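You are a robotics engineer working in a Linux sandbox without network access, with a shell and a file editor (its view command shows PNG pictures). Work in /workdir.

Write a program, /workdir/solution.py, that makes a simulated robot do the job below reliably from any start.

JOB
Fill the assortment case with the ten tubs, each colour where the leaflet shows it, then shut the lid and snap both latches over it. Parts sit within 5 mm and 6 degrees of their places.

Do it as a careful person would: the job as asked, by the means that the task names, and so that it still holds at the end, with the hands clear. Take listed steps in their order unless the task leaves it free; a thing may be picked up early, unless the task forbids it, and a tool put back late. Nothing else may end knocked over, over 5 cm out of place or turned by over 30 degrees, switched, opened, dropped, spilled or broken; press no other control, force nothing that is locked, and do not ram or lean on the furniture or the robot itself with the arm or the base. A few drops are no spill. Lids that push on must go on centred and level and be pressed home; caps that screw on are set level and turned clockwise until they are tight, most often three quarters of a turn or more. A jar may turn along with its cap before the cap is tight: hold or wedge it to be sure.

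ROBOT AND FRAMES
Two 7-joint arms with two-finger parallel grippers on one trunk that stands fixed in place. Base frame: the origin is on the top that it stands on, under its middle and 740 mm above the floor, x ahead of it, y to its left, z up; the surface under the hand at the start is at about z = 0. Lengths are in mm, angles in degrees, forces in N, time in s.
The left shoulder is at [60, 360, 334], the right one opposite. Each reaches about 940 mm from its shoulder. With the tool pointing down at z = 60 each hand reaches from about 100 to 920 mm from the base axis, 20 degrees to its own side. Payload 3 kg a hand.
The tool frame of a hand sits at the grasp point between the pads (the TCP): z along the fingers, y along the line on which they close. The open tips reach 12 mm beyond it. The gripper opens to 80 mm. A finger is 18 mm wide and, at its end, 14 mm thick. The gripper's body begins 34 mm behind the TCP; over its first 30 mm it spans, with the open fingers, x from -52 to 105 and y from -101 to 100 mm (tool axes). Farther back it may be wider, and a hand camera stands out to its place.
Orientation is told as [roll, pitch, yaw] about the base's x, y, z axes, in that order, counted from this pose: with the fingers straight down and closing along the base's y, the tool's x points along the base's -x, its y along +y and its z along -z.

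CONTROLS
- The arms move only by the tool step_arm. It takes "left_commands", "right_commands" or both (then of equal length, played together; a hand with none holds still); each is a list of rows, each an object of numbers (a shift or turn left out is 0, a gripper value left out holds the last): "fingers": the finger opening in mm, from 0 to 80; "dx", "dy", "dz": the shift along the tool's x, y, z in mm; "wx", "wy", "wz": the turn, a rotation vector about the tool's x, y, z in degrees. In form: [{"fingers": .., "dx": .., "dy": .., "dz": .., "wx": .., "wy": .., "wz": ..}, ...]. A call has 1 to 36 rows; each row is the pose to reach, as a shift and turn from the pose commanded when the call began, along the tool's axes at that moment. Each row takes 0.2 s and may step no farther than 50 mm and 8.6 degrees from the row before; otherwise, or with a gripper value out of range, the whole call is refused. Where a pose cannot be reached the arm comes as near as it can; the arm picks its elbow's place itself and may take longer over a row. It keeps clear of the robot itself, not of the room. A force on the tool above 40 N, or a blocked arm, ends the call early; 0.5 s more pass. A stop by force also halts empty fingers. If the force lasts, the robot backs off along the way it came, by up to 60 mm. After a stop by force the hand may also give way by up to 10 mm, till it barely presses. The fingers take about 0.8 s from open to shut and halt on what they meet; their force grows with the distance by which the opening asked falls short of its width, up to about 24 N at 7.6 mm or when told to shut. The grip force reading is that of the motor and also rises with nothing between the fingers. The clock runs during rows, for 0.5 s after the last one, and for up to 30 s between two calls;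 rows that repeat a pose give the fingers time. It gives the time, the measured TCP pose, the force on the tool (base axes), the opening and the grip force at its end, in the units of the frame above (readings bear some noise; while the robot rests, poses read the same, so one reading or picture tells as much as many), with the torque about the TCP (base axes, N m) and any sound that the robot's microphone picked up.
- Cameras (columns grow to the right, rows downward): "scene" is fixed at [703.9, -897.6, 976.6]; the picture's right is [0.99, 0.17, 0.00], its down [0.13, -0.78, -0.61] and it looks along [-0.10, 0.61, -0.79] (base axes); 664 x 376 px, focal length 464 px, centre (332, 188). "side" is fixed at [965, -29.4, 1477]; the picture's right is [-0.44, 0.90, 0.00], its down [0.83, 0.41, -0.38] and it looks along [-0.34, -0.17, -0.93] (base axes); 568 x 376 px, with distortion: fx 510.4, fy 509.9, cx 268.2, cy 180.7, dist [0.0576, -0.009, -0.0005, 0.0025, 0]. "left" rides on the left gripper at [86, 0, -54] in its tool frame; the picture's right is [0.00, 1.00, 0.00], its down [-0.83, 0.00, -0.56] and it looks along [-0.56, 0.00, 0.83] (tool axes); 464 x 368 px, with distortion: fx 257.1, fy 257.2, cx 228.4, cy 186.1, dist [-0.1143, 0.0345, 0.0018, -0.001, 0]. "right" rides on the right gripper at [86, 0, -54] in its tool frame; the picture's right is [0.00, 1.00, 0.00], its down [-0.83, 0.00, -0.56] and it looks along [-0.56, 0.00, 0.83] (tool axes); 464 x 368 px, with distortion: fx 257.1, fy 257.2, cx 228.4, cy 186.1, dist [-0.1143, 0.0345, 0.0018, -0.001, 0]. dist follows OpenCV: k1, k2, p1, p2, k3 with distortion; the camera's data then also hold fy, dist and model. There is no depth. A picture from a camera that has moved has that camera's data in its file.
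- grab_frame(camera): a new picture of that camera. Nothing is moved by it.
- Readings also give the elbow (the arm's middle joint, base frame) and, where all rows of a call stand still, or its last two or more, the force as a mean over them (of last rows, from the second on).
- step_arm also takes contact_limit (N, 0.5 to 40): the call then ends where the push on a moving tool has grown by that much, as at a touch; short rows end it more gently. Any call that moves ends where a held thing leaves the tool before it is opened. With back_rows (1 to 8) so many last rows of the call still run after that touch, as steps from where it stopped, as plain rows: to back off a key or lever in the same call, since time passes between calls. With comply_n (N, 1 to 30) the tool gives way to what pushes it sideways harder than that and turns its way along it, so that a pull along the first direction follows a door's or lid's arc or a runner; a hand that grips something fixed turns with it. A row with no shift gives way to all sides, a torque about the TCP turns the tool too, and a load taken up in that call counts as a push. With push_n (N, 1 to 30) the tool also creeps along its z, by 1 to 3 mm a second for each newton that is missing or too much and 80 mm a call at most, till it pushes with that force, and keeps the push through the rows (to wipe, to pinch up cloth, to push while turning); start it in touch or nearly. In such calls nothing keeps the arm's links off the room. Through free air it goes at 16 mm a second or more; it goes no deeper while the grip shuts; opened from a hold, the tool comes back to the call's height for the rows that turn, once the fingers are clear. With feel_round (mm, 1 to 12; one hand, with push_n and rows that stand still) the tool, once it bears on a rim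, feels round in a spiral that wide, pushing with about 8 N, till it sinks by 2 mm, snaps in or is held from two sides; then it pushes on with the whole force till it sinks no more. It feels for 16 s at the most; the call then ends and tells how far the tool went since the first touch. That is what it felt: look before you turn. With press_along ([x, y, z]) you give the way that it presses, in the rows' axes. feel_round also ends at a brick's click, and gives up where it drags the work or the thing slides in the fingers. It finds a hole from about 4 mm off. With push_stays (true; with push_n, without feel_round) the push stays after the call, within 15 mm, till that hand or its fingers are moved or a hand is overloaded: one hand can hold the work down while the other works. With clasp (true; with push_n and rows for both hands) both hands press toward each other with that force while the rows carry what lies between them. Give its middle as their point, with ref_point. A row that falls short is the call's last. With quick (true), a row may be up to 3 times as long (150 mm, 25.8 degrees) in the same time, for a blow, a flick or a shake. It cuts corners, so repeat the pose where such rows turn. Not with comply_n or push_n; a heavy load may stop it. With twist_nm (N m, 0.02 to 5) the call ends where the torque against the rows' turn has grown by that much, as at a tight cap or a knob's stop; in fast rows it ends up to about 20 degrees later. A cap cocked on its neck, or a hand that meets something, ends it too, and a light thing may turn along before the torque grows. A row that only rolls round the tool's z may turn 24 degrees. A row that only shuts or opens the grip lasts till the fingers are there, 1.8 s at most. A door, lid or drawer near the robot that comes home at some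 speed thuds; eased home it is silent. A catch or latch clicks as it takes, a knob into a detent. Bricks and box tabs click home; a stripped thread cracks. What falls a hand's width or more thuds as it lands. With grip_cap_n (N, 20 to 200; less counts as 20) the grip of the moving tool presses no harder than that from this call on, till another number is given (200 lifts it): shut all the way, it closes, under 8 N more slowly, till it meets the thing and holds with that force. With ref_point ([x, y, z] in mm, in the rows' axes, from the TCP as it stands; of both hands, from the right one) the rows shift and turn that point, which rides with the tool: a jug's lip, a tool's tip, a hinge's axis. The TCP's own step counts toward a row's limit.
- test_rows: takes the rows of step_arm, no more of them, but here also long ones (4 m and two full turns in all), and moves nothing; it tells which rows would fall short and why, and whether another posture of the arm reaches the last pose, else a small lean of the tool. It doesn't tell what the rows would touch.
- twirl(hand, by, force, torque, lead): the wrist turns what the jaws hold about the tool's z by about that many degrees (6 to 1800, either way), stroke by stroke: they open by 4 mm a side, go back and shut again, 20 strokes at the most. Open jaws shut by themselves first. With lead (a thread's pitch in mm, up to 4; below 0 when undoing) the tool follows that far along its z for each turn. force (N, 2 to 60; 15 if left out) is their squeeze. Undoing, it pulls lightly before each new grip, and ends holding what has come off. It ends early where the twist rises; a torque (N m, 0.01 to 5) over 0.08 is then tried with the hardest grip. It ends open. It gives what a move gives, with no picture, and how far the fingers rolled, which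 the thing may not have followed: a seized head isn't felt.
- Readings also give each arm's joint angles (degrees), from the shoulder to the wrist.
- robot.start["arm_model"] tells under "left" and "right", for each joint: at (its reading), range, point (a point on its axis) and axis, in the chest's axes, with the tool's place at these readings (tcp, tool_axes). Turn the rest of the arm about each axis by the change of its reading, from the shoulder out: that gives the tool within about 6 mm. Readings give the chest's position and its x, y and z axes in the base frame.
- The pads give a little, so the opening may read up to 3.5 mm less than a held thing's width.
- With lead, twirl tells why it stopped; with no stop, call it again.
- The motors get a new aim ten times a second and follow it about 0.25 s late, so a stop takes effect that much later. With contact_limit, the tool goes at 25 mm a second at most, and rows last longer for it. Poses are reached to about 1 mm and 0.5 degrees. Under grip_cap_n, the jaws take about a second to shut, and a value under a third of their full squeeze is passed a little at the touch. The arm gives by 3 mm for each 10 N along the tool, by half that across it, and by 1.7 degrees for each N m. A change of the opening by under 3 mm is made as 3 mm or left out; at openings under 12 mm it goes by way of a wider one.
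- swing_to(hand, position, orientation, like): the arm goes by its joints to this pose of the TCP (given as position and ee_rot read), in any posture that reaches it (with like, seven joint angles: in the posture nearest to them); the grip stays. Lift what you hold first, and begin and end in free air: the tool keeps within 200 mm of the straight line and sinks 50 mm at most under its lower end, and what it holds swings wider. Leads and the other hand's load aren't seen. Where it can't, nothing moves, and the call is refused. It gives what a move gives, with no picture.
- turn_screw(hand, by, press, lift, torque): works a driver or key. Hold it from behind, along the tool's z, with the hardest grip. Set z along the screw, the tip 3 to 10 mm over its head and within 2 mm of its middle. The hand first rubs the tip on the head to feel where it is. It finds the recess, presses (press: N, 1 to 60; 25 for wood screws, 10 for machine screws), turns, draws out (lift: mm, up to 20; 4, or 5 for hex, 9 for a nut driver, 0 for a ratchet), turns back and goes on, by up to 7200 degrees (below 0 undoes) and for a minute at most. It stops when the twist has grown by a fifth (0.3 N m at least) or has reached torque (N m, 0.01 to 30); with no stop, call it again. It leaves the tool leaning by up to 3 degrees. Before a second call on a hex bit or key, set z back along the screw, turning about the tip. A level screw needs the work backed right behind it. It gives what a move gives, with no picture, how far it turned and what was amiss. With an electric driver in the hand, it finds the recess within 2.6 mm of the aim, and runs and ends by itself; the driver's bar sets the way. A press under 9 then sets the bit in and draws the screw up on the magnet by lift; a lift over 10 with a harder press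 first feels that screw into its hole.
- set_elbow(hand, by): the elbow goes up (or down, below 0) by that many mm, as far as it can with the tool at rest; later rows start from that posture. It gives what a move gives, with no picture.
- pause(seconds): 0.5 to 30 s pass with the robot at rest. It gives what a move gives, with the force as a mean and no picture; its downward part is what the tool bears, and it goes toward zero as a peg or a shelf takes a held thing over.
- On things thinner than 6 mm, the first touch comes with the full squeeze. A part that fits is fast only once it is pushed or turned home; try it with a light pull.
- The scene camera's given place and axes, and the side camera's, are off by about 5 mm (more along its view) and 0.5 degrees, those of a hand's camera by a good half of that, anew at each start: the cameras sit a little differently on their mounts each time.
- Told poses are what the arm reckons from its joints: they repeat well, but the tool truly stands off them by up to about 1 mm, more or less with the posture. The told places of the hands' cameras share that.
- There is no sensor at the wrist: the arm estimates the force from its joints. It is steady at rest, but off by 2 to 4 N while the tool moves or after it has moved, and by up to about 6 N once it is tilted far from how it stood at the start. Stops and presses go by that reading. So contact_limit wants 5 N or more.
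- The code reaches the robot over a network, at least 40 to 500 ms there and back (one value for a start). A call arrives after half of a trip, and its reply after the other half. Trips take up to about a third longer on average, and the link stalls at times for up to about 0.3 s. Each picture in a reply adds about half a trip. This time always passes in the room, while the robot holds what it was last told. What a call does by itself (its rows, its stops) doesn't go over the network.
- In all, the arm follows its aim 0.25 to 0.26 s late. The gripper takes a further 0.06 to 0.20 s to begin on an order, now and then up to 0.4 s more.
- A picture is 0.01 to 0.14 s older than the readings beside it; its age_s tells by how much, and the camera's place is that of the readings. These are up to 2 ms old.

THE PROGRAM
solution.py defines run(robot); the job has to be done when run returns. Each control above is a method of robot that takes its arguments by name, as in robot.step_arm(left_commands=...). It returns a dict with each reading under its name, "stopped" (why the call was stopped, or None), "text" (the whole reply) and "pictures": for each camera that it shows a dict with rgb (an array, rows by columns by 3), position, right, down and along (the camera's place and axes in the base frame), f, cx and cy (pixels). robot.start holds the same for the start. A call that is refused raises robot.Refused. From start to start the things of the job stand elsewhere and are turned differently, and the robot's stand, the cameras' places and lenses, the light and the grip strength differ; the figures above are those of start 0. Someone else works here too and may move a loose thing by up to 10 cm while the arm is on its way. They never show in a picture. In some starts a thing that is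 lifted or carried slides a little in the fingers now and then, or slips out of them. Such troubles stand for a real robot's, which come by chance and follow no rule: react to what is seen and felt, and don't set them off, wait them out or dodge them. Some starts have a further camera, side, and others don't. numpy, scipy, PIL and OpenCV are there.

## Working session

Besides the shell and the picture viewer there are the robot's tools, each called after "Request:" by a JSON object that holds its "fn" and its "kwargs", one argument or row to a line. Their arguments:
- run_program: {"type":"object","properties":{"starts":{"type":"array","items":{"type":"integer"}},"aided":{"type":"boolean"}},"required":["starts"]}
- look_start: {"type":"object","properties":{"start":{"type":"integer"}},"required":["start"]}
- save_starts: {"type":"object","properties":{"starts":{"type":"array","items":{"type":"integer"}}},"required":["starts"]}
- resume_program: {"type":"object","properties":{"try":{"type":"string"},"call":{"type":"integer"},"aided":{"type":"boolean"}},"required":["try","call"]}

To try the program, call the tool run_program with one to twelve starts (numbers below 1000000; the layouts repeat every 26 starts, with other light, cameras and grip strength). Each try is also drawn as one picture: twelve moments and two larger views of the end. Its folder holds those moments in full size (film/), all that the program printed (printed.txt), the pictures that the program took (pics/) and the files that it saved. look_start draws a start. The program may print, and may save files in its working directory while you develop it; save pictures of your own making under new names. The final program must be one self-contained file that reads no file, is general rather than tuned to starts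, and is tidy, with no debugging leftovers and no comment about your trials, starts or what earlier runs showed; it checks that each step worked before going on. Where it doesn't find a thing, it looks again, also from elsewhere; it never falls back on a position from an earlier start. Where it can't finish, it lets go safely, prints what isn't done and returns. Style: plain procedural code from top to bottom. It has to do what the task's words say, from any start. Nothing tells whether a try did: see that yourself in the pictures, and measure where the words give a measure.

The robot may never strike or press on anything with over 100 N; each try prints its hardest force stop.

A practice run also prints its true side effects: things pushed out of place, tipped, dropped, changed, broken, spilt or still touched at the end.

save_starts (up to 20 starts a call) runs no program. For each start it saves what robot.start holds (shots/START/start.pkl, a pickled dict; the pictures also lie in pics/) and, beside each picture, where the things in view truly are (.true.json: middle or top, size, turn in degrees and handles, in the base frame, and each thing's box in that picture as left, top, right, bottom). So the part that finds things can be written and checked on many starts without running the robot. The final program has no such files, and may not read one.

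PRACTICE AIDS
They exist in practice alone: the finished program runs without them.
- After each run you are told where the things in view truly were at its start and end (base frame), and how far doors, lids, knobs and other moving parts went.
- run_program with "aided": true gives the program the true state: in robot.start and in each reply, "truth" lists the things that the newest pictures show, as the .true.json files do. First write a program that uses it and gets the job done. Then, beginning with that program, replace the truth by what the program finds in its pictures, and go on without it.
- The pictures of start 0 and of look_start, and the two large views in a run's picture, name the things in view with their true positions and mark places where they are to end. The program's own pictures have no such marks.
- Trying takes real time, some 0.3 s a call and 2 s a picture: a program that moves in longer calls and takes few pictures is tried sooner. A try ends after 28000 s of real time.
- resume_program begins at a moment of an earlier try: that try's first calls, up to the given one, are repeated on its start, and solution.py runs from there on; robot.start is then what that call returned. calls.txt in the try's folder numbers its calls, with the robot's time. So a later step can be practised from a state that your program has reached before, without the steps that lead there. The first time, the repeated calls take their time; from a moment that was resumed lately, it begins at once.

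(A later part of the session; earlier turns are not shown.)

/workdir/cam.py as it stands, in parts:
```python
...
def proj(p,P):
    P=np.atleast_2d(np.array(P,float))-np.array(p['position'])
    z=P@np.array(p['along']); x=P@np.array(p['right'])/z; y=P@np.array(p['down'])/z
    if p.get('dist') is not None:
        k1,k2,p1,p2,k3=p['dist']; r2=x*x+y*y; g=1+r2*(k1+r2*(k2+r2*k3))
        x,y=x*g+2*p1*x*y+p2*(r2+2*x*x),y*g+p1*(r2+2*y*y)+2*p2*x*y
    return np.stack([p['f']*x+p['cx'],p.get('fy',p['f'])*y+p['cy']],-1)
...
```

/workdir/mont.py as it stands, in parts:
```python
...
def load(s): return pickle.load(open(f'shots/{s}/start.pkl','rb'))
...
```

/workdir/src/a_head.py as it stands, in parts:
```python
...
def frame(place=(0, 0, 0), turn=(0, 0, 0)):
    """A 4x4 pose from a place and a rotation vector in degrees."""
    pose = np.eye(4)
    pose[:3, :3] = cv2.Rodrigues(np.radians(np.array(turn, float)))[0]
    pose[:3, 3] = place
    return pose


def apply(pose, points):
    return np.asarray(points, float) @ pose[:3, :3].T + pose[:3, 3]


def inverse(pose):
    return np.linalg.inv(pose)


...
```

Request:
{"fn": "run_program", "kwargs": {
  "starts": [0,2,3,6,8,9,11,12,14,15,17,19],
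  "aided": true
}}

```text
start 0: the program ran to its end; ended at 87 s after 49 calls; force stops 0; side effects: none; picture: runs/012_start0/film.png
truly, at the start (base frame, mm): assortment case middle [470.0, -158.0, 26.0], turned 88.0 degrees; red tub middle [606.0, -300.0, 22.0], turned 103.0 degrees; yellow tub middle [551.0, -456.0, 34.0], turned 92.0 degrees; yellow tub middle [566.0, 190.0, 34.0], turned -10.0 degrees; green tub middle [503.0, -336.0, 30.0], turned -6.0 degrees; white tub middle [472.0, 145.0, 34.0], turned 90.0 degrees; orange tub middle [481.0, -551.0, 34.0], turned 87.0 degrees; blue tub middle [569.0, -546.0, 34.0], turned -89.0 degrees; green tub middle [607.0, 19.0, 34.0], turned -27.0 degrees; blue tub middle [488.0, 56.0, 34.0], turned 26.0 degrees; red tub middle [568.0, 100.0, 34.0], turned 90.0 degrees; right case latch middle [548.0, -85.0, 35.0], turned to 65.0 degrees (shut 0.0, open 65.0); case lid middle [386.0, -156.0, 113.0], turned to 108.0 degrees (shut 0.0, open 108.0); right tub board middle [520.0, 100.0, 6.0], turned 90.0 degrees; left case latch middle [543.0, -235.0, 35.0], turned to 65.0 degrees (shut 0.0, open 65.0); assortment leaflet middle [219.0, 55.0, 133.0], turned 71.0 degrees
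truly, at the end (base frame, mm): assortment case middle [470.0, -158.0, 26.0], turned 88.0 degrees; red tub middle [606.0, -300.0, 22.0], turned 103.0 degrees; yellow tub middle [551.0, -456.0, 34.0], turned 92.0 degrees; yellow tub middle [566.0, 190.0, 34.0], turned -10.0 degrees; green tub middle [503.0, -336.0, 30.0], turned -6.0 degrees; white tub middle [472.0, 145.0, 34.0], turned 90.0 degrees; orange tub middle [481.0, -551.0, 34.0], turned 87.0 degrees; blue tub middle [569.0, -546.0, 34.0], turned -89.0 degrees; green tub middle [607.0, 19.0, 34.0], turned -27.0 degrees; blue tub middle [488.0, 56.0, 34.0], turned 26.0 degrees; red tub middle [568.0, 100.0, 34.0], turned 90.0 degrees; right tub board middle [520.0, 100.0, 6.0], turned 90.0 degrees; left tub board middle [503.0, -458.0, 6.0], turned 92.0 degrees; right case latch middle [548.0, -85.0, 35.0], turned to 65.0 degrees (shut 0.0, open 65.0)
truly, parts that move: right case latch turns from 0 (shut) to 65 (open) degrees: 65 at the start, 65 to 65 on the way, 65 at the end; case lid turns from 0 (shut) to 108 (open) degrees: 108 at the start, 108 to 108 on the way, 108 at the end; left case latch turns from 0 (shut) to 65 (open) degrees: 65 at the start, 65 to 65 on the way, 65 at the end

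start 2: the program ran to its end; ended at 85 s after 49 calls; force stops 0; side effects: none; picture: runs/012_start2/film.png
truly, at the start (base frame, mm): assortment case middle [469.0, -214.0, 26.0], turned -175.0 degrees; red tub middle [463.0, -439.0, 34.0], turned 17.0 degrees; yellow tub middle [583.0, -488.0, 34.0], turned -130.0 degrees; yellow tub middle [568.0, 122.0, 34.0], turned 90.0 degrees; green tub middle [575.0, -405.0, 34.0], turned -157.0 degrees; white tub middle [481.0, 116.0, 34.0], turned -61.0 degrees; orange tub middle [453.0, -635.0, 28.0], turned -169.0 degrees; blue tub middle [470.0, -538.0, 34.0], turned -34.0 degrees; green tub middle [568.0, -22.0, 34.0], turned 90.0 degrees; blue tub middle [478.0, 15.0, 34.0], turned 27.0 degrees; red tub middle [568.0, 50.0, 34.0], turned 90.0 degrees; left case latch middle [537.0, -133.0, 35.0], turned to 65.0 degrees (shut 0.0, open 65.0); left tub board middle [520.0, -500.0, 6.0], turned 90.0 degrees; case lid middle [476.0, -298.0, 113.0], turned to 108.0 degrees (shut 0.0, open 108.0); right tub board middle [520.0, 50.0, 6.0], turned 90.0 degrees; right case latch middle [388.0, -146.0, 35.0], turned to 65.0 degrees (shut 0.0, open 65.0)
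truly, at the end (base frame, mm): assortment case middle [469.0, -214.0, 26.0], turned -175.0 degrees; red tub middle [463.0, -439.0, 34.0], turned 17.0 degrees; yellow tub middle [583.0, -488.0, 34.0], turned -130.0 degrees; yellow tub middle [568.0, 122.0, 34.0], turned 90.0 degrees; green tub middle [575.0, -405.0, 34.0], turned -157.0 degrees; white tub middle [481.0, 116.0, 34.0], turned -61.0 degrees; orange tub middle [453.0, -635.0, 28.0], turned -169.0 degrees; blue tub middle [470.0, -538.0, 34.0], turned -34.0 degrees; green tub middle [568.0, -22.0, 34.0], turned 90.0 degrees; blue tub middle [478.0, 15.0, 34.0], turned 27.0 degrees; red tub middle [568.0, 50.0, 34.0], turned 90.0 degrees; right tub board middle [520.0, 50.0, 6.0], turned 90.0 degrees; left tub board middle [520.0, -500.0, 6.0], turned 90.0 degrees; left case latch middle [537.0, -133.0, 35.0], turned to 65.0 degrees (shut 0.0, open 65.0); case lid middle [476.0, -298.0, 113.0], turned to 108.0 degrees (shut 0.0, open 108.0)
truly, parts that move: left case latch turns from 0 (shut) to 65 (open) degrees: 65 at the start, 65 to 65 on the way, 65 at the end; case lid turns from 0 (shut) to 108 (open) degrees: 108 at the start, 108 to 108 on the way, 108 at the end; right case latch turns from 0 (shut) to 65 (open) degrees: 65 at the start, 65 to 65 on the way, 65 at the end

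start 3: the program ran to its end; ended at 85 s after 49 calls; force stops 0; side effects: none; picture: runs/012_start3/film.png
truly, at the start (base frame, mm): assortment case middle [520.0, -212.0, 26.0], turned -36.0 degrees; red tub middle [624.0, -420.0, 30.0], turned -83.0 degrees; yellow tub middle [472.0, -641.0, 22.0], turned -116.0 degrees; yellow tub middle [567.0, 150.0, 34.0], turned -75.0 degrees; green tub middle [539.0, -386.0, 34.0], turned -16.0 degrees; white tub middle [465.0, 152.0, 34.0], turned -91.0 degrees; orange tub middle [473.0, -478.0, 34.0], turned -111.0 degrees; blue tub middle [560.0, -661.0, 22.0], turned -175.0 degrees; green tub middle [568.0, -22.0, 34.0], turned 90.0 degrees; blue tub middle [472.0, -22.0, 34.0], turned 90.0 degrees; red tub middle [568.0, 50.0, 34.0], turned 90.0 degrees; case lid middle [570.0, -143.0, 113.0], turned to 108.0 degrees (shut 0.0, open 108.0); right tub board middle [520.0, 50.0, 6.0], turned 90.0 degrees; left tub board middle [516.0, -489.0, 6.0], turned 88.0 degrees; assortment leaflet middle [212.0, 46.0, 133.0], turned 86.0 degrees; left case latch middle [416.0, -229.0, 35.0], turned to 65.0 degrees (shut 0.0, open 65.0)
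truly, at the end (base frame, mm): assortment case middle [520.0, -212.0, 26.0], turned -36.0 degrees; red tub middle [624.0, -420.0, 30.0], turned -83.0 degrees; yellow tub middle [472.0, -641.0, 22.0], turned -116.0 degrees; yellow tub middle [567.0, 150.0, 34.0], turned -75.0 degrees; green tub middle [539.0, -386.0, 34.0], turned -16.0 degrees; white tub middle [465.0, 152.0, 34.0], turned -91.0 degrees; orange tub middle [473.0, -478.0, 34.0], turned -111.0 degrees; blue tub middle [560.0, -661.0, 22.0], turned -175.0 degrees; green tub middle [568.0, -22.0, 34.0], turned 90.0 degrees; blue tub middle [472.0, -22.0, 34.0], turned 90.0 degrees; red tub middle [568.0, 50.0, 34.0], turned 90.0 degrees; right tub board middle [520.0, 50.0, 6.0], turned 90.0 degrees; case lid middle [570.0, -143.0, 113.0], turned to 108.0 degrees (shut 0.0, open 108.0); left tub board middle [516.0, -489.0, 6.0], turned 88.0 degrees; blue cloth middle [514.0, 482.0, 20.0], its own corners [[509.0, 362.0, 1.0], [471.0, 474.0, 3.0], [592.0, 540.0, 1.0], [570.0, 415.0, 1.0]], 29% lying open
truly, parts that move: case lid turns from 0 (shut) to 108 (open) degrees: 108 at the start, 108 to 108 on the way, 108 at the end; left case latch turns from 0 (shut) to 65 (open) degrees: 65 at the start, 65 to 65 on the way, 65 at the end; right case latch turns from 0 (shut) to 65 (open) degrees: 65 at the start, 65 to 65 on the way, 65 at the end

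start 6: the program ran to its end; ended at 89 s after 49 calls; force stops 0; side effects: none; picture: runs/012_start6/film.png
truly, at the start (base frame, mm): assortment case middle [490.0, -175.0, 26.0], turned 90.0 degrees; red tub middle [483.0, -352.0, 34.0], turned -134.0 degrees; yellow tub middle [456.0, -586.0, 22.0], turned 56.0 degrees; yellow tub middle [564.0, 221.0, 30.0], turned 5.0 degrees; green tub middle [611.0, -327.0, 30.0], turned 18.0 degrees; white tub middle [482.0, 104.0, 34.0], turned -168.0 degrees; orange tub middle [452.0, -465.0, 34.0], turned -27.0 degrees; blue tub middle [567.0, -483.0, 34.0], turned -71.0 degrees; green tub middle [559.0, 4.0, 34.0], turned 20.0 degrees; blue tub middle [472.0, 28.0, 34.0], turned 90.0 degrees; red tub middle [568.0, 100.0, 34.0], turned 90.0 degrees; right case latch middle [565.0, -100.0, 35.0], turned to 65.0 degrees (shut 0.0, open 65.0); left tub board middle [520.0, -450.0, 6.0], turned 90.0 degrees; case lid middle [406.0, -175.0, 113.0], turned to 108.0 degrees (shut 0.0, open 108.0); left case latch middle [565.0, -250.0, 35.0], turned to 65.0 degrees (shut 0.0, open 65.0); right tub board middle [520.0, 100.0, 6.0], turned 90.0 degrees
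truly, at the end (base frame, mm): assortment case middle [490.0, -175.0, 26.0], turned 90.0 degrees; red tub middle [483.0, -352.0, 34.0], turned -134.0 degrees; yellow tub middle [456.0, -586.0, 22.0], turned 56.0 degrees; yellow tub middle [564.0, 221.0, 30.0], turned 5.0 degrees; green tub middle [611.0, -327.0, 30.0], turned 18.0 degrees; white tub middle [482.0, 104.0, 34.0], turned -168.0 degrees; orange tub middle [452.0, -465.0, 34.0], turned -27.0 degrees; blue tub middle [567.0, -483.0, 34.0], turned -71.0 degrees; green tub middle [559.0, 4.0, 34.0], turned 20.0 degrees; blue tub middle [472.0, 28.0, 34.0], turned 90.0 degrees; red tub middle [568.0, 100.0, 34.0], turned 90.0 degrees; right tub board middle [520.0, 100.0, 6.0], turned 90.0 degrees; assortment leaflet middle [226.0, 76.0, 133.0], turned 105.0 degrees; case lid middle [406.0, -175.0, 113.0], turned to 108.0 degrees (shut 0.0, open 108.0); right case latch middle [565.0, -100.0, 35.0], turned to 65.0 degrees (shut 0.0, open 65.0); left tub board middle [520.0, -450.0, 6.0], turned 90.0 degrees
truly, parts that move: right case latch turns from 0 (shut) to 65 (open) degrees: 65 at the start, 65 to 65 on the way, 65 at the end; case lid turns from 0 (shut) to 108 (open) degrees: 108 at the start, 108 to 108 on the way, 108 at the end; left case latch turns from 0 (shut) to 65 (open) degrees: 65 at the start, 65 to 65 on the way, 65 at the end

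start 8: the program ran to its end; ended at 102 s after 49 calls; force stops 0; side effects: none; picture: runs/012_start8/film.png
truly, at the start (base frame, mm): assortment case middle [519.0, -202.0, 26.0], turned 157.0 degrees; red tub middle [471.0, -410.0, 34.0], turned 135.0 degrees; yellow tub middle [523.0, -649.0, 22.0], turned -55.0 degrees; yellow tub middle [563.0, 133.0, 34.0], turned 53.0 degrees; green tub middle [596.0, -340.0, 19.0], turned -67.0 degrees; white tub middle [456.0, 129.0, 34.0], turned 45.0 degrees; orange tub middle [451.0, -532.0, 34.0], turned 126.0 degrees; blue tub middle [585.0, -492.0, 34.0], turned -6.0 degrees; green tub middle [555.0, -22.0, 34.0], turned 81.0 degrees; blue tub middle [488.0, 20.0, 34.0], turned 85.0 degrees; red tub middle [566.0, 49.0, 34.0], turned 81.0 degrees; right case latch middle [479.0, -104.0, 35.0], turned to 65.0 degrees (shut 0.0, open 65.0); case lid middle [487.0, -279.0, 113.0], turned to 108.0 degrees (shut 0.0, open 108.0); left case latch middle [617.0, -161.0, 35.0], turned to 65.0 degrees (shut 0.0, open 65.0); right tub board middle [519.0, 57.0, 6.0], turned 81.0 degrees; assortment leaflet middle [193.0, -1.0, 133.0], turned 99.0 degrees
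truly, at the end (base frame, mm): assortment case middle [519.0, -202.0, 26.0], turned 157.0 degrees; red tub middle [471.0, -410.0, 34.0], turned 135.0 degrees; yellow tub middle [523.0, -649.0, 22.0], turned -55.0 degrees; yellow tub middle [563.0, 133.0, 34.0], turned 53.0 degrees; green tub middle [596.0, -340.0, 19.0], turned -67.0 degrees; white tub middle [456.0, 129.0, 34.0], turned 45.0 degrees; orange tub middle [451.0, -532.0, 34.0], turned 126.0 degrees; blue tub middle [585.0, -492.0, 34.0], turned -6.0 degrees; green tub middle [555.0, -22.0, 34.0], turned 81.0 degrees; blue tub middle [488.0, 20.0, 34.0], turned 85.0 degrees; red tub middle [566.0, 49.0, 34.0], turned 81.0 degrees; right tub board middle [519.0, 57.0, 6.0], turned 81.0 degrees; left tub board middle [520.0, -500.0, 6.0], turned 90.0 degrees; right case latch middle [479.0, -104.0, 35.0], turned to 65.0 degrees (shut 0.0, open 65.0); case lid middle [487.0, -279.0, 113.0], turned to 108.0 degrees (shut 0.0, open 108.0)
truly, parts that move: right case latch turns from 0 (shut) to 65 (open) degrees: 65 at the start, 65 to 65 on the way, 65 at the end; case lid turns from 0 (shut) to 108 (open) degrees: 108 at the start, 108 to 108 on the way, 108 at the end; left case latch turns from 0 (shut) to 65 (open) degrees: 65 at the start, 65 to 65 on the way, 65 at the end

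start 9: the program ran to its end; ended at 88 s after 49 calls; force stops 0; side effects: none; picture: runs/012_start9/film.png
truly, at the start (base frame, mm): assortment case middle [450.0, -218.0, 26.0], turned -68.0 degrees; red tub middle [430.0, -409.0, 34.0], turned -52.0 degrees; yellow tub middle [537.0, -555.0, 34.0], turned 125.0 degrees; yellow tub middle [484.0, 134.0, 34.0], turned 1.0 degrees; green tub middle [541.0, -421.0, 34.0], turned 86.0 degrees; white tub middle [418.0, 95.0, 34.0], turned 91.0 degrees; orange tub middle [422.0, -545.0, 34.0], turned 90.0 degrees; blue tub middle [440.0, -651.0, 22.0], turned 6.0 degrees; green tub middle [528.0, -24.0, 34.0], turned -59.0 degrees; blue tub middle [419.0, -22.0, 34.0], turned 91.0 degrees; red tub middle [513.0, 63.0, 34.0], turned 89.0 degrees; left tub board middle [470.0, -500.0, 6.0], turned 90.0 degrees; right case latch middle [408.0, -315.0, 35.0], turned to 65.0 degrees (shut 0.0, open 65.0); case lid middle [528.0, -186.0, 113.0], turned to 108.0 degrees (shut 0.0, open 108.0); right tub board middle [467.0, 51.0, 6.0], turned 91.0 degrees; left case latch middle [352.0, -176.0, 35.0], turned to 65.0 degrees (shut 0.0, open 65.0)
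truly, at the end (base frame, mm): assortment case middle [450.0, -218.0, 26.0], turned -68.0 degrees; red tub middle [430.0, -409.0, 34.0], turned -52.0 degrees; yellow tub middle [537.0, -555.0, 34.0], turned 125.0 degrees; yellow tub middle [484.0, 134.0, 34.0], turned 1.0 degrees; green tub middle [541.0, -421.0, 34.0], turned 86.0 degrees; white tub middle [418.0, 95.0, 34.0], turned 91.0 degrees; orange tub middle [422.0, -545.0, 34.0], turned 90.0 degrees; blue tub middle [440.0, -651.0, 22.0], turned 6.0 degrees; green tub middle [528.0, -24.0, 34.0], turned -59.0 degrees; blue tub middle [419.0, -22.0, 34.0], turned 91.0 degrees; red tub middle [513.0, 63.0, 34.0], turned 89.0 degrees; right tub board middle [467.0, 51.0, 6.0], turned 91.0 degrees; left tub board middle [470.0, -500.0, 6.0], turned 90.0 degrees; assortment leaflet middle [196.0, 0.0, 133.0], turned 92.0 degrees; case lid middle [528.0, -186.0, 113.0], turned to 108.0 degrees (shut 0.0, open 108.0)
truly, parts that move: right case latch turns from 0 (shut) to 65 (open) degrees: 65 at the start, 65 to 65 on the way, 65 at the end; case lid turns from 0 (shut) to 108 (open) degrees: 108 at the start, 108 to 108 on the way, 108 at the end; left case latch turns from 0 (shut) to 65 (open) degrees: 65 at the start, 65 to 65 on the way, 65 at the end

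start 11: the program ran to its end; ended at 92 s after 49 calls; force stops 0; side effects: none; picture: runs/012_start11/film.png
truly, at the start (base frame, mm): assortment case middle [480.0, -182.0, 26.0], turned 84.0 degrees; red tub middle [501.0, -370.0, 34.0], turned 157.0 degrees; yellow tub middle [564.0, -469.0, 34.0], turned 88.0 degrees; yellow tub middle [568.0, 172.0, 34.0], turned 90.0 degrees; green tub middle [648.0, -399.0, 19.0], turned 169.0 degrees; white tub middle [431.0, 124.0, 34.0], turned -142.0 degrees; orange tub middle [466.0, -510.0, 34.0], turned 88.0 degrees; blue tub middle [558.0, -564.0, 34.0], turned 73.0 degrees; green tub middle [431.0, 252.0, 19.0], turned 106.0 degrees; blue tub middle [520.0, 2.0, 34.0], turned 20.0 degrees; red tub middle [555.0, 108.0, 34.0], turned -167.0 degrees; right case latch middle [562.0, -114.0, 35.0], turned to 65.0 degrees (shut 0.0, open 65.0); right tub board middle [520.0, 100.0, 6.0], turned 90.0 degrees; case lid middle [396.0, -173.0, 113.0], turned to 108.0 degrees (shut 0.0, open 108.0); left case latch middle [548.0, -264.0, 35.0], turned to 65.0 degrees (shut 0.0, open 65.0); left tub board middle [516.0, -467.0, 6.0], turned 88.0 degrees
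truly, at the end (base frame, mm): assortment case middle [480.0, -182.0, 26.0], turned 84.0 degrees; red tub middle [501.0, -370.0, 34.0], turned 157.0 degrees; yellow tub middle [564.0, -469.0, 34.0], turned 88.0 degrees; yellow tub middle [568.0, 172.0, 34.0], turned 90.0 degrees; green tub middle [648.0, -399.0, 19.0], turned 169.0 degrees; white tub middle [431.0, 124.0, 34.0], turned -142.0 degrees; orange tub middle [466.0, -510.0, 34.0], turned 88.0 degrees; blue tub middle [558.0, -564.0, 34.0], turned 73.0 degrees; green tub middle [431.0, 252.0, 19.0], turned 106.0 degrees; blue tub middle [520.0, 2.0, 34.0], turned 20.0 degrees; red tub middle [555.0, 108.0, 34.0], turned -167.0 degrees; assortment leaflet middle [254.0, 51.0, 133.0], turned 90.0 degrees; right tub board middle [520.0, 100.0, 6.0], turned 90.0 degrees; case lid middle [396.0, -173.0, 113.0], turned to 108.0 degrees (shut 0.0, open 108.0); left tub board middle [516.0, -467.0, 6.0], turned 88.0 degrees; right case latch middle [562.0, -114.0, 35.0], turned to 65.0 degrees (shut 0.0, open 65.0)
truly, parts that move: right case latch turns from 0 (shut) to 65 (open) degrees: 65 at the start, 65 to 65 on the way, 65 at the end; case lid turns from 0 (shut) to 108 (open) degrees: 108 at the start, 108 to 108 on the way, 108 at the end; left case latch turns from 0 (shut) to 65 (open) degrees: 65 at the start, 65 to 65 on the way, 65 at the end

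start 12: the program ran to its end; ended at 79 s after 49 calls; force stops 0; side effects: none; picture: runs/012_start12/film.png
truly, at the start (base frame, mm): assortment case middle [490.0, -174.0, 26.0], turned 90.0 degrees; red tub middle [611.0, -313.0, 22.0], turned -167.0 degrees; yellow tub middle [578.0, -517.0, 34.0], turned 75.0 degrees; yellow tub middle [532.0, 181.0, 34.0], turned -132.0 degrees; green tub middle [477.0, -330.0, 28.0], turned 90.0 degrees; white tub middle [440.0, 138.0, 34.0], turned -37.0 degrees; orange tub middle [510.0, -609.0, 22.0], turned -11.0 degrees; blue tub middle [452.0, -462.0, 34.0], turned -23.0 degrees; green tub middle [580.0, 14.0, 34.0], turned -138.0 degrees; blue tub middle [493.0, 16.0, 34.0], turned 18.0 degrees; red tub middle [557.0, 88.0, 34.0], turned 96.0 degrees; right case latch middle [565.0, -99.0, 35.0], turned to 65.0 degrees (shut 0.0, open 65.0); right tub board middle [510.0, 83.0, 6.0], turned 96.0 degrees; left tub board middle [520.0, -450.0, 6.0], turned 90.0 degrees; case lid middle [406.0, -174.0, 113.0], turned to 108.0 degrees (shut 0.0, open 108.0); left case latch middle [565.0, -249.0, 35.0], turned to 65.0 degrees (shut 0.0, open 65.0)
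truly, at the end (base frame, mm): assortment case middle [490.0, -174.0, 26.0], turned 90.0 degrees; red tub middle [611.0, -313.0, 22.0], turned -167.0 degrees; yellow tub middle [578.0, -517.0, 34.0], turned 75.0 degrees; yellow tub middle [532.0, 181.0, 34.0], turned -132.0 degrees; green tub middle [477.0, -330.0, 28.0], turned 90.0 degrees; white tub middle [440.0, 138.0, 34.0], turned -37.0 degrees; orange tub middle [510.0, -609.0, 22.0], turned -11.0 degrees; blue tub middle [452.0, -462.0, 34.0], turned -23.0 degrees; green tub middle [580.0, 14.0, 34.0], turned -138.0 degrees; blue tub middle [493.0, 16.0, 34.0], turned 18.0 degrees; red tub middle [557.0, 88.0, 34.0], turned 96.0 degrees; right tub board middle [510.0, 83.0, 6.0], turned 96.0 degrees; left tub board middle [520.0, -450.0, 6.0], turned 90.0 degrees; right case latch middle [565.0, -99.0, 35.0], turned to 65.0 degrees (shut 0.0, open 65.0); assortment leaflet middle [224.0, 53.0, 133.0], turned 77.0 degrees
truly, parts that move: right case latch turns from 0 (shut) to 65 (open) degrees: 65 at the start, 65 to 65 on the way, 65 at the end; case lid turns from 0 (shut) to 108 (open) degrees: 108 at the start, 108 to 108 on the way, 108 at the end; left case latch turns from 0 (shut) to 65 (open) degrees: 65 at the start, 65 to 65 on the way, 65 at the end

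start 14: the program ran to its end; ended at 100 s after 49 calls; force stops 0; side effects: none; picture: runs/012_start14/film.png
truly, at the start (base frame, mm): assortment case middle [433.0, -234.0, 26.0], turned 86.0 degrees; red tub middle [554.0, -353.0, 22.0], turned -71.0 degrees; yellow tub middle [502.0, -513.0, 34.0], turned 93.0 degrees; yellow tub middle [488.0, 171.0, 30.0], turned -173.0 degrees; green tub middle [485.0, -457.0, 34.0], turned -96.0 degrees; white tub middle [383.0, 86.0, 34.0], turned 49.0 degrees; orange tub middle [422.0, -545.0, 34.0], turned 90.0 degrees; blue tub middle [523.0, -643.0, 22.0], turned -156.0 degrees; green tub middle [518.0, -22.0, 34.0], turned 90.0 degrees; blue tub middle [423.0, -72.0, 27.0], turned -91.0 degrees; red tub middle [478.0, 49.0, 34.0], turned -126.0 degrees; left tub board middle [470.0, -500.0, 6.0], turned 90.0 degrees; left case latch middle [503.0, -313.0, 35.0], turned to 65.0 degrees (shut 0.0, open 65.0); case lid middle [349.0, -228.0, 113.0], turned to 108.0 degrees (shut 0.0, open 108.0); right case latch middle [513.0, -164.0, 35.0], turned to 65.0 degrees (shut 0.0, open 65.0); right tub board middle [470.0, 50.0, 6.0], turned 90.0 degrees
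truly, at the end (base frame, mm): assortment case middle [433.0, -234.0, 26.0], turned 86.0 degrees; red tub middle [554.0, -353.0, 22.0], turned -71.0 degrees; yellow tub middle [502.0, -513.0, 34.0], turned 93.0 degrees; yellow tub middle [488.0, 171.0, 30.0], turned -173.0 degrees; green tub middle [485.0, -457.0, 34.0], turned -96.0 degrees; white tub middle [383.0, 86.0, 34.0], turned 49.0 degrees; orange tub middle [422.0, -545.0, 34.0], turned 90.0 degrees; blue tub middle [523.0, -643.0, 22.0], turned -156.0 degrees; green tub middle [518.0, -22.0, 34.0], turned 90.0 degrees; blue tub middle [423.0, -72.0, 27.0], turned -91.0 degrees; red tub middle [478.0, 49.0, 34.0], turned -126.0 degrees; right tub board middle [470.0, 50.0, 6.0], turned 90.0 degrees; left tub board middle [470.0, -500.0, 6.0], turned 90.0 degrees; assortment leaflet middle [190.0, 62.0, 133.0], turned 94.0 degrees; blue cloth middle [464.0, 482.0, 20.0], its own corners [[459.0, 362.0, 1.0], [421.0, 474.0, 3.0], [542.0, 540.0, 1.0], [520.0, 415.0, 1.0]], 29% lying open
truly, parts that move: left case latch turns from 0 (shut) to 65 (open) degrees: 65 at the start, 65 to 65 on the way, 65 at the end; case lid turns from 0 (shut) to 108 (open) degrees: 108 at the start, 108 to 108 on the way, 108 at the end; right case latch turns from 0 (shut) to 65 (open) degrees: 65 at the start, 65 to 65 on the way, 65 at the end

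start 15: the program ran to its end; ended at 99 s after 49 calls; force stops 0; side effects: none; picture: runs/012_start15/film.png
truly, at the start (base frame, mm): assortment case middle [506.0, -167.0, 26.0], turned 15.0 degrees; red tub middle [469.0, -383.0, 34.0], turned 93.0 degrees; yellow tub middle [548.0, -421.0, 34.0], turned 133.0 degrees; yellow tub middle [543.0, 197.0, 34.0], turned 67.0 degrees; green tub middle [614.0, -305.0, 19.0], turned 70.0 degrees; white tub middle [443.0, 135.0, 34.0], turned 86.0 degrees; orange tub middle [458.0, -540.0, 34.0], turned -17.0 degrees; blue tub middle [588.0, -521.0, 34.0], turned -74.0 degrees; green tub middle [580.0, 30.0, 34.0], turned 101.0 degrees; blue tub middle [492.0, 41.0, 34.0], turned 7.0 degrees; red tub middle [567.0, 101.0, 34.0], turned 101.0 degrees; case lid middle [484.0, -86.0, 113.0], turned to 108.0 degrees (shut 0.0, open 108.0); left tub board middle [520.0, -453.0, 6.0], turned 93.0 degrees; left case latch middle [453.0, -259.0, 35.0], turned to 65.0 degrees (shut 0.0, open 65.0); right tub board middle [519.0, 92.0, 6.0], turned 101.0 degrees; right case latch middle [598.0, -220.0, 35.0], turned to 65.0 degrees (shut 0.0, open 65.0)
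truly, at the end (base frame, mm): assortment case middle [506.0, -167.0, 26.0], turned 15.0 degrees; red tub middle [469.0, -383.0, 34.0], turned 93.0 degrees; yellow tub middle [548.0, -421.0, 34.0], turned 133.0 degrees; yellow tub middle [543.0, 197.0, 34.0], turned 67.0 degrees; green tub middle [614.0, -305.0, 19.0], turned 70.0 degrees; white tub middle [443.0, 135.0, 34.0], turned 86.0 degrees; orange tub middle [458.0, -540.0, 34.0], turned -17.0 degrees; blue tub middle [588.0, -521.0, 34.0], turned -74.0 degrees; green tub middle [580.0, 30.0, 34.0], turned 101.0 degrees; blue tub middle [492.0, 41.0, 34.0], turned 7.0 degrees; red tub middle [567.0, 101.0, 34.0], turned 101.0 degrees; right tub board middle [519.0, 92.0, 6.0], turned 101.0 degrees; case lid middle [484.0, -86.0, 113.0], turned to 108.0 degrees (shut 0.0, open 108.0); left tub board middle [520.0, -453.0, 6.0], turned 93.0 degrees; assortment leaflet middle [227.0, 71.0, 133.0], turned 89.0 degrees
truly, parts that move: case lid turns from 0 (shut) to 108 (open) degrees: 108 at the start, 108 to 108 on the way, 108 at the end; left case latch turns from 0 (shut) to 65 (open) degrees: 65 at the start, 65 to 65 on the way, 65 at the end; right case latch turns from 0 (shut) to 65 (open) degrees: 65 at the start, 65 to 65 on the way, 65 at the end

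start 17: the program ran to its end; ended at 88 s after 49 calls; force stops 0; side effects: none; picture: runs/012_start17/film.png
truly, at the start (base frame, mm): assortment case middle [498.0, -145.0, 26.0], turned 1.0 degrees; red tub middle [476.0, -338.0, 34.0], turned 85.0 degrees; yellow tub middle [556.0, -510.0, 34.0], turned -119.0 degrees; yellow tub middle [500.0, 191.0, 34.0], turned 30.0 degrees; green tub middle [615.0, -290.0, 28.0], turned 163.0 degrees; white tub middle [431.0, 107.0, 34.0], turned 5.0 degrees; orange tub middle [450.0, -480.0, 34.0], turned 146.0 degrees; blue tub middle [565.0, -618.0, 22.0], turned -63.0 degrees; green tub middle [563.0, 43.0, 34.0], turned 94.0 degrees; blue tub middle [468.0, 37.0, 34.0], turned 94.0 degrees; red tub middle [559.0, 115.0, 34.0], turned 94.0 degrees; case lid middle [497.0, -60.0, 113.0], turned to 108.0 degrees (shut 0.0, open 108.0); right tub board middle [511.0, 112.0, 6.0], turned 94.0 degrees; left tub board middle [518.0, -413.0, 6.0], turned 85.0 degrees; right case latch middle [574.0, -219.0, 35.0], turned to 65.0 degrees (shut 0.0, open 65.0); assortment leaflet middle [218.0, 98.0, 133.0], turned 87.0 degrees
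truly, at the end (base frame, mm): assortment case middle [498.0, -145.0, 26.0], turned 1.0 degrees; red tub middle [476.0, -338.0, 34.0], turned 85.0 degrees; yellow tub middle [556.0, -510.0, 34.0], turned -119.0 degrees; yellow tub middle [500.0, 191.0, 34.0], turned 30.0 degrees; green tub middle [615.0, -290.0, 28.0], turned 163.0 degrees; white tub middle [431.0, 107.0, 34.0], turned 5.0 degrees; orange tub middle [450.0, -480.0, 34.0], turned 146.0 degrees; blue tub middle [565.0, -618.0, 22.0], turned -63.0 degrees; green tub middle [563.0, 43.0, 34.0], turned 94.0 degrees; blue tub middle [468.0, 37.0, 34.0], turned 94.0 degrees; red tub middle [559.0, 115.0, 34.0], turned 94.0 degrees; right tub board middle [511.0, 112.0, 6.0], turned 94.0 degrees; case lid middle [497.0, -60.0, 113.0], turned to 108.0 degrees (shut 0.0, open 108.0); assortment leaflet middle [218.0, 98.0, 133.0], turned 87.0 degrees; left tub board middle [518.0, -413.0, 6.0], turned 85.0 degrees
truly, parts that move: case lid turns from 0 (shut) to 108 (open) degrees: 108 at the start, 108 to 108 on the way, 108 at the end; right case latch turns from 0 (shut) to 65 (open) degrees: 65 at the start, 65 to 65 on the way, 65 at the end; left case latch turns from 0 (shut) to 65 (open) degrees: 65 at the start, 65 to 65 on the way, 65 at the end

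start 19: the program ran to its end; ended at 82 s after 49 calls; force stops 0; side effects: none; picture: runs/012_start19/film.png
truly, at the start (base frame, mm): assortment case middle [483.0, -228.0, 26.0], turned -47.0 degrees; red tub middle [493.0, -451.0, 34.0], turned 128.0 degrees; yellow tub middle [577.0, -522.0, 34.0], turned -106.0 degrees; yellow tub middle [561.0, 158.0, 34.0], turned 120.0 degrees; green tub middle [568.0, -428.0, 34.0], turned 90.0 degrees; white tub middle [473.0, 98.0, 34.0], turned 92.0 degrees; orange tub middle [465.0, -621.0, 31.0], turned -52.0 degrees; blue tub middle [558.0, -596.0, 34.0], turned 36.0 degrees; green tub middle [572.0, -17.0, 34.0], turned 92.0 degrees; blue tub middle [493.0, -31.0, 34.0], turned 119.0 degrees; red tub middle [545.0, 62.0, 34.0], turned -92.0 degrees; case lid middle [544.0, -170.0, 113.0], turned to 108.0 degrees (shut 0.0, open 108.0); left tub board middle [520.0, -500.0, 6.0], turned 90.0 degrees; right tub board middle [522.0, 54.0, 6.0], turned 92.0 degrees; right case latch middle [480.0, -334.0, 35.0], turned to 65.0 degrees (shut 0.0, open 65.0); left case latch middle [377.0, -225.0, 35.0], turned to 65.0 degrees (shut 0.0, open 65.0)
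truly, at the end (base frame, mm): assortment case middle [483.0, -228.0, 26.0], turned -47.0 degrees; red tub middle [493.0, -451.0, 34.0], turned 128.0 degrees; yellow tub middle [577.0, -522.0, 34.0], turned -106.0 degrees; yellow tub middle [561.0, 158.0, 34.0], turned 120.0 degrees; green tub middle [568.0, -428.0, 34.0], turned 90.0 degrees; white tub middle [473.0, 98.0, 34.0], turned 92.0 degrees; orange tub middle [465.0, -621.0, 31.0], turned -52.0 degrees; blue tub middle [558.0, -596.0, 34.0], turned 36.0 degrees; green tub middle [572.0, -17.0, 34.0], turned 92.0 degrees; blue tub middle [493.0, -31.0, 34.0], turned 119.0 degrees; red tub middle [545.0, 62.0, 34.0], turned -92.0 degrees; right tub board middle [522.0, 54.0, 6.0], turned 92.0 degrees; left tub board middle [520.0, -500.0, 6.0], turned 90.0 degrees; case lid middle [544.0, -170.0, 113.0], turned to 108.0 degrees (shut 0.0, open 108.0); blue cloth middle [514.0, 482.0, 20.0], its own corners [[509.0, 362.0, 1.0], [471.0, 474.0, 3.0], [592.0, 540.0, 1.0], [570.0, 415.0, 1.0]], 29% lying open
truly, parts that move: case lid turns from 0 (shut) to 108 (open) degrees: 108 at the start, 108 to 108 on the way, 108 at the end; right case latch turns from 0 (shut) to 65 (open) degrees: 65 at the start, 65 to 65 on the way, 65 at the end; left case latch turns from 0 (shut) to 65 (open) degrees: 65 at the start, 65 to 65 on the way, 65 at the end
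```

```bash
cd /workdir
cat > data.py <<'EOF'
import glob,pickle
FILES={int(f.split('start')[1].split('/')[0]):f for f in sorted(glob.glob('runs/01[123]_start*/data.pkl'))}
def data(s): return pickle.load(open(FILES[s],'rb'))
EOF
python3 - <<'EOF'
from data import *
import numpy as np,cv2
ims=[]
for s in sorted(FILES):
    d=data(s); P=[p for p in d['pics'] if p['tag']=='survey']
    ims.append(np.vstack([P[1]['pic']['rgb'][30:270,60:],P[5]['pic']['rgb'][:240,:404]]))
ims.append(ims[0]*0);ims.append(ims[0]*0)
m=np.vstack([np.hstack(ims[i:i+4]) for i in range(0,12,4)])
cv2.imwrite('v/t1.png',m[...,::-1])
d=data(7); print([t for t in d['T'] if t['name'] in('green tub','assortment leaflet')])
EOF
```

```text
[{'name': 'green tub', 'centre': [601.0, -325.0, 30.0], 'size': [40.0, 55.0, 44.0], 'yaw': -170.0, 'tilt': 19, 'foot_top_z': [-1.0, 61.0]}, {'name': 'green tub', 'centre': [650.0, 20.0, 19.0], 'size': [40.0, 55.0, 44.0], 'yaw': 11.0, 'tilt': 87, 'foot_top_z': [-2.0, 40.0]}, {'name': 'assortment leaflet', 'centre': [197.0, 87.0, 133.0], 'size': [420.0, 193.0, 265.0], 'yaw': 86.0, 'tilt': 0, 'foot_top_z': [0.0, 265.0]}]
```

View /workdir/v/t1.png

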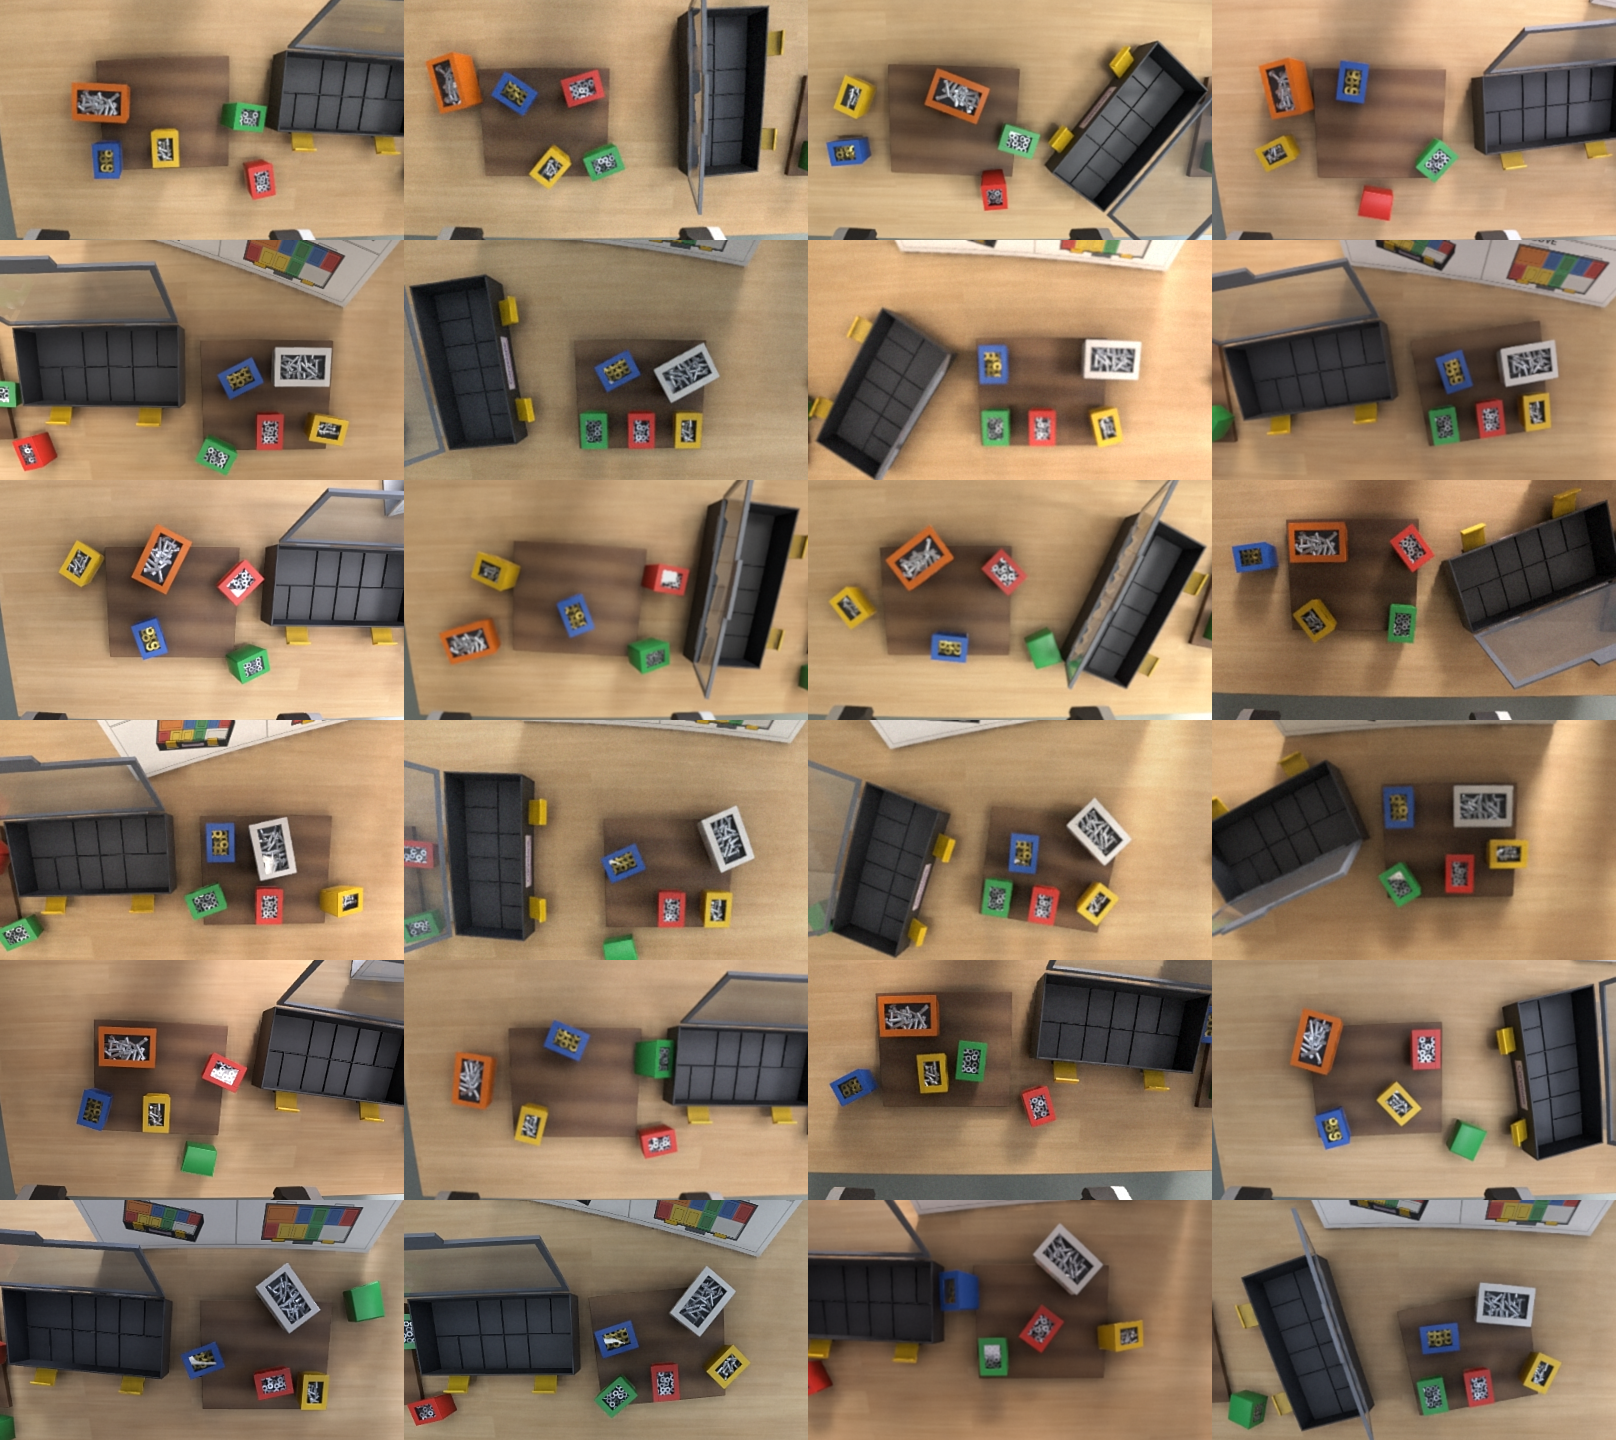

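```bash
cd /workdir; cat > c0.py <<'EOF'
exec(open('src/a_head.py').read())
from data import *
from cam import proj,onz
np.set_printoptions(suppress=True,linewidth=200,precision=2)
LIN=((np.arange(256)/255.)**2.2).astype(np.float32)
cols={'red':(0,0,255),'orange':(0,128,255),'yellow':(0,220,220),'green':(0,200,0),'blue':(255,0,0),'white':(200,200,200),'wood':(80,130,170),'board':(20,50,90),'case':(0,0,0)}
im=np.full((800,1600,3),255,np.uint8); out={}
def samp(p,P,lin):
    uv=proj(p,P).astype(np.float32); ok=(uv[:,0]>2)&(uv[:,0]<460)&(uv[:,1]>2)&(uv[:,1]<250)
    return cv2.remap(lin,uv[ok,:1],uv[ok,1:],cv2.INTER_LINEAR)[:,0] if ok.all() else None
for s in FILES:
    d=data(s); W=[]
    for P in d['pics']:
        p=P['pic']; lin=LIN[p['rgb']]; px=lin[:250:3,::3].reshape(-1,3)
        m=(px[:,0]>1.15*px[:,1])&(px[:,1]>1.2*px[:,2]); px=px[m]; px=px[px[:,1]>np.median(px[:,1])*.8]
        wood=np.median(px,0); lin=lin/wood*[1.6,1,.5]; lin=lin.astype(np.float32); W.append(wood)
        for t in P['truth']:
            if t['tilt']: continue
            T=frame(t['centre'],(0,0,t['yaw'])); n=t['name'].split()[0]
            if t['name'].endswith('tub'):
                a=t['size'][0]/2-4; sets=[[(x,y,22) for x in(-a,a) for y in(-20,0,20)]]
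                e=apply(inverse(T),p['position'])
                if abs(e[0])>120: sets.append([(np.sign(e[0])*(a+3),y,0) for y in(-10,0,10)])
                if abs(e[1])>120: sets.append([(x,np.sign(e[1])*26,0) for x in(-8,0,8)])
            elif 'board' in t['name']: n='board'; sets=[[(x,y,6) for x in(-80,-40,0,40,80) for y in(-60,0,60)]]
            elif t['name'].endswith('case'): n='case'; sets=[[(x,y,-20) for x in(-80,-40,0,40,80) for y in(-20,20)]]
            else: continue
            for k,X in enumerate(sets):
                v=samp(p,apply(T,X),lin)
                if v is not None: out.setdefault((n,k>0),[]).append(np.median(v,0))
        for v in px[::600]: out.setdefault(('wood',False),[]).append(v/wood*[1.6,1,.5])
    W=np.array(W); print(s,'wood G',np.percentile(W[:11,1],[0,100]),np.percentile(W[11:,1],[0,100]),'R/G',np.percentile(W[:11,0]/W[:11,1],[0,100]),np.percentile(W[11:,0]/W[11:,1],[0,100]),'B/G',np.percentile(W[:11,2]/W[:11,1],[0,100]),np.percentile(W[11:,2]/W[11:,1],[0,100]))
for (n,side),v in out.items():
    v=np.array(v); c=v/v.sum(1,keepdims=True)
    print(n,side,len(v),np.median(v,0),np.median(c,0),'sum',np.percentile(v.sum(1),[2,50,98]))
    for q in c: cv2.circle(im,(int(q[0]*780)+10+800*side,int(790-q[1]*780)),2,cols[n],-1)
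cv2.imwrite('v/t1.png',cv2.resize(im,None,fx=.7,fy=.7,interpolation=cv2.INTER_AREA))
EOF
python3 c0.py
```

```text
Traceback (most recent call last):
  File "/workdir/c0.py", line 18, in <module>
    if t['tilt']: continue
       ~^^^^^^^^
KeyError: 'tilt'
```

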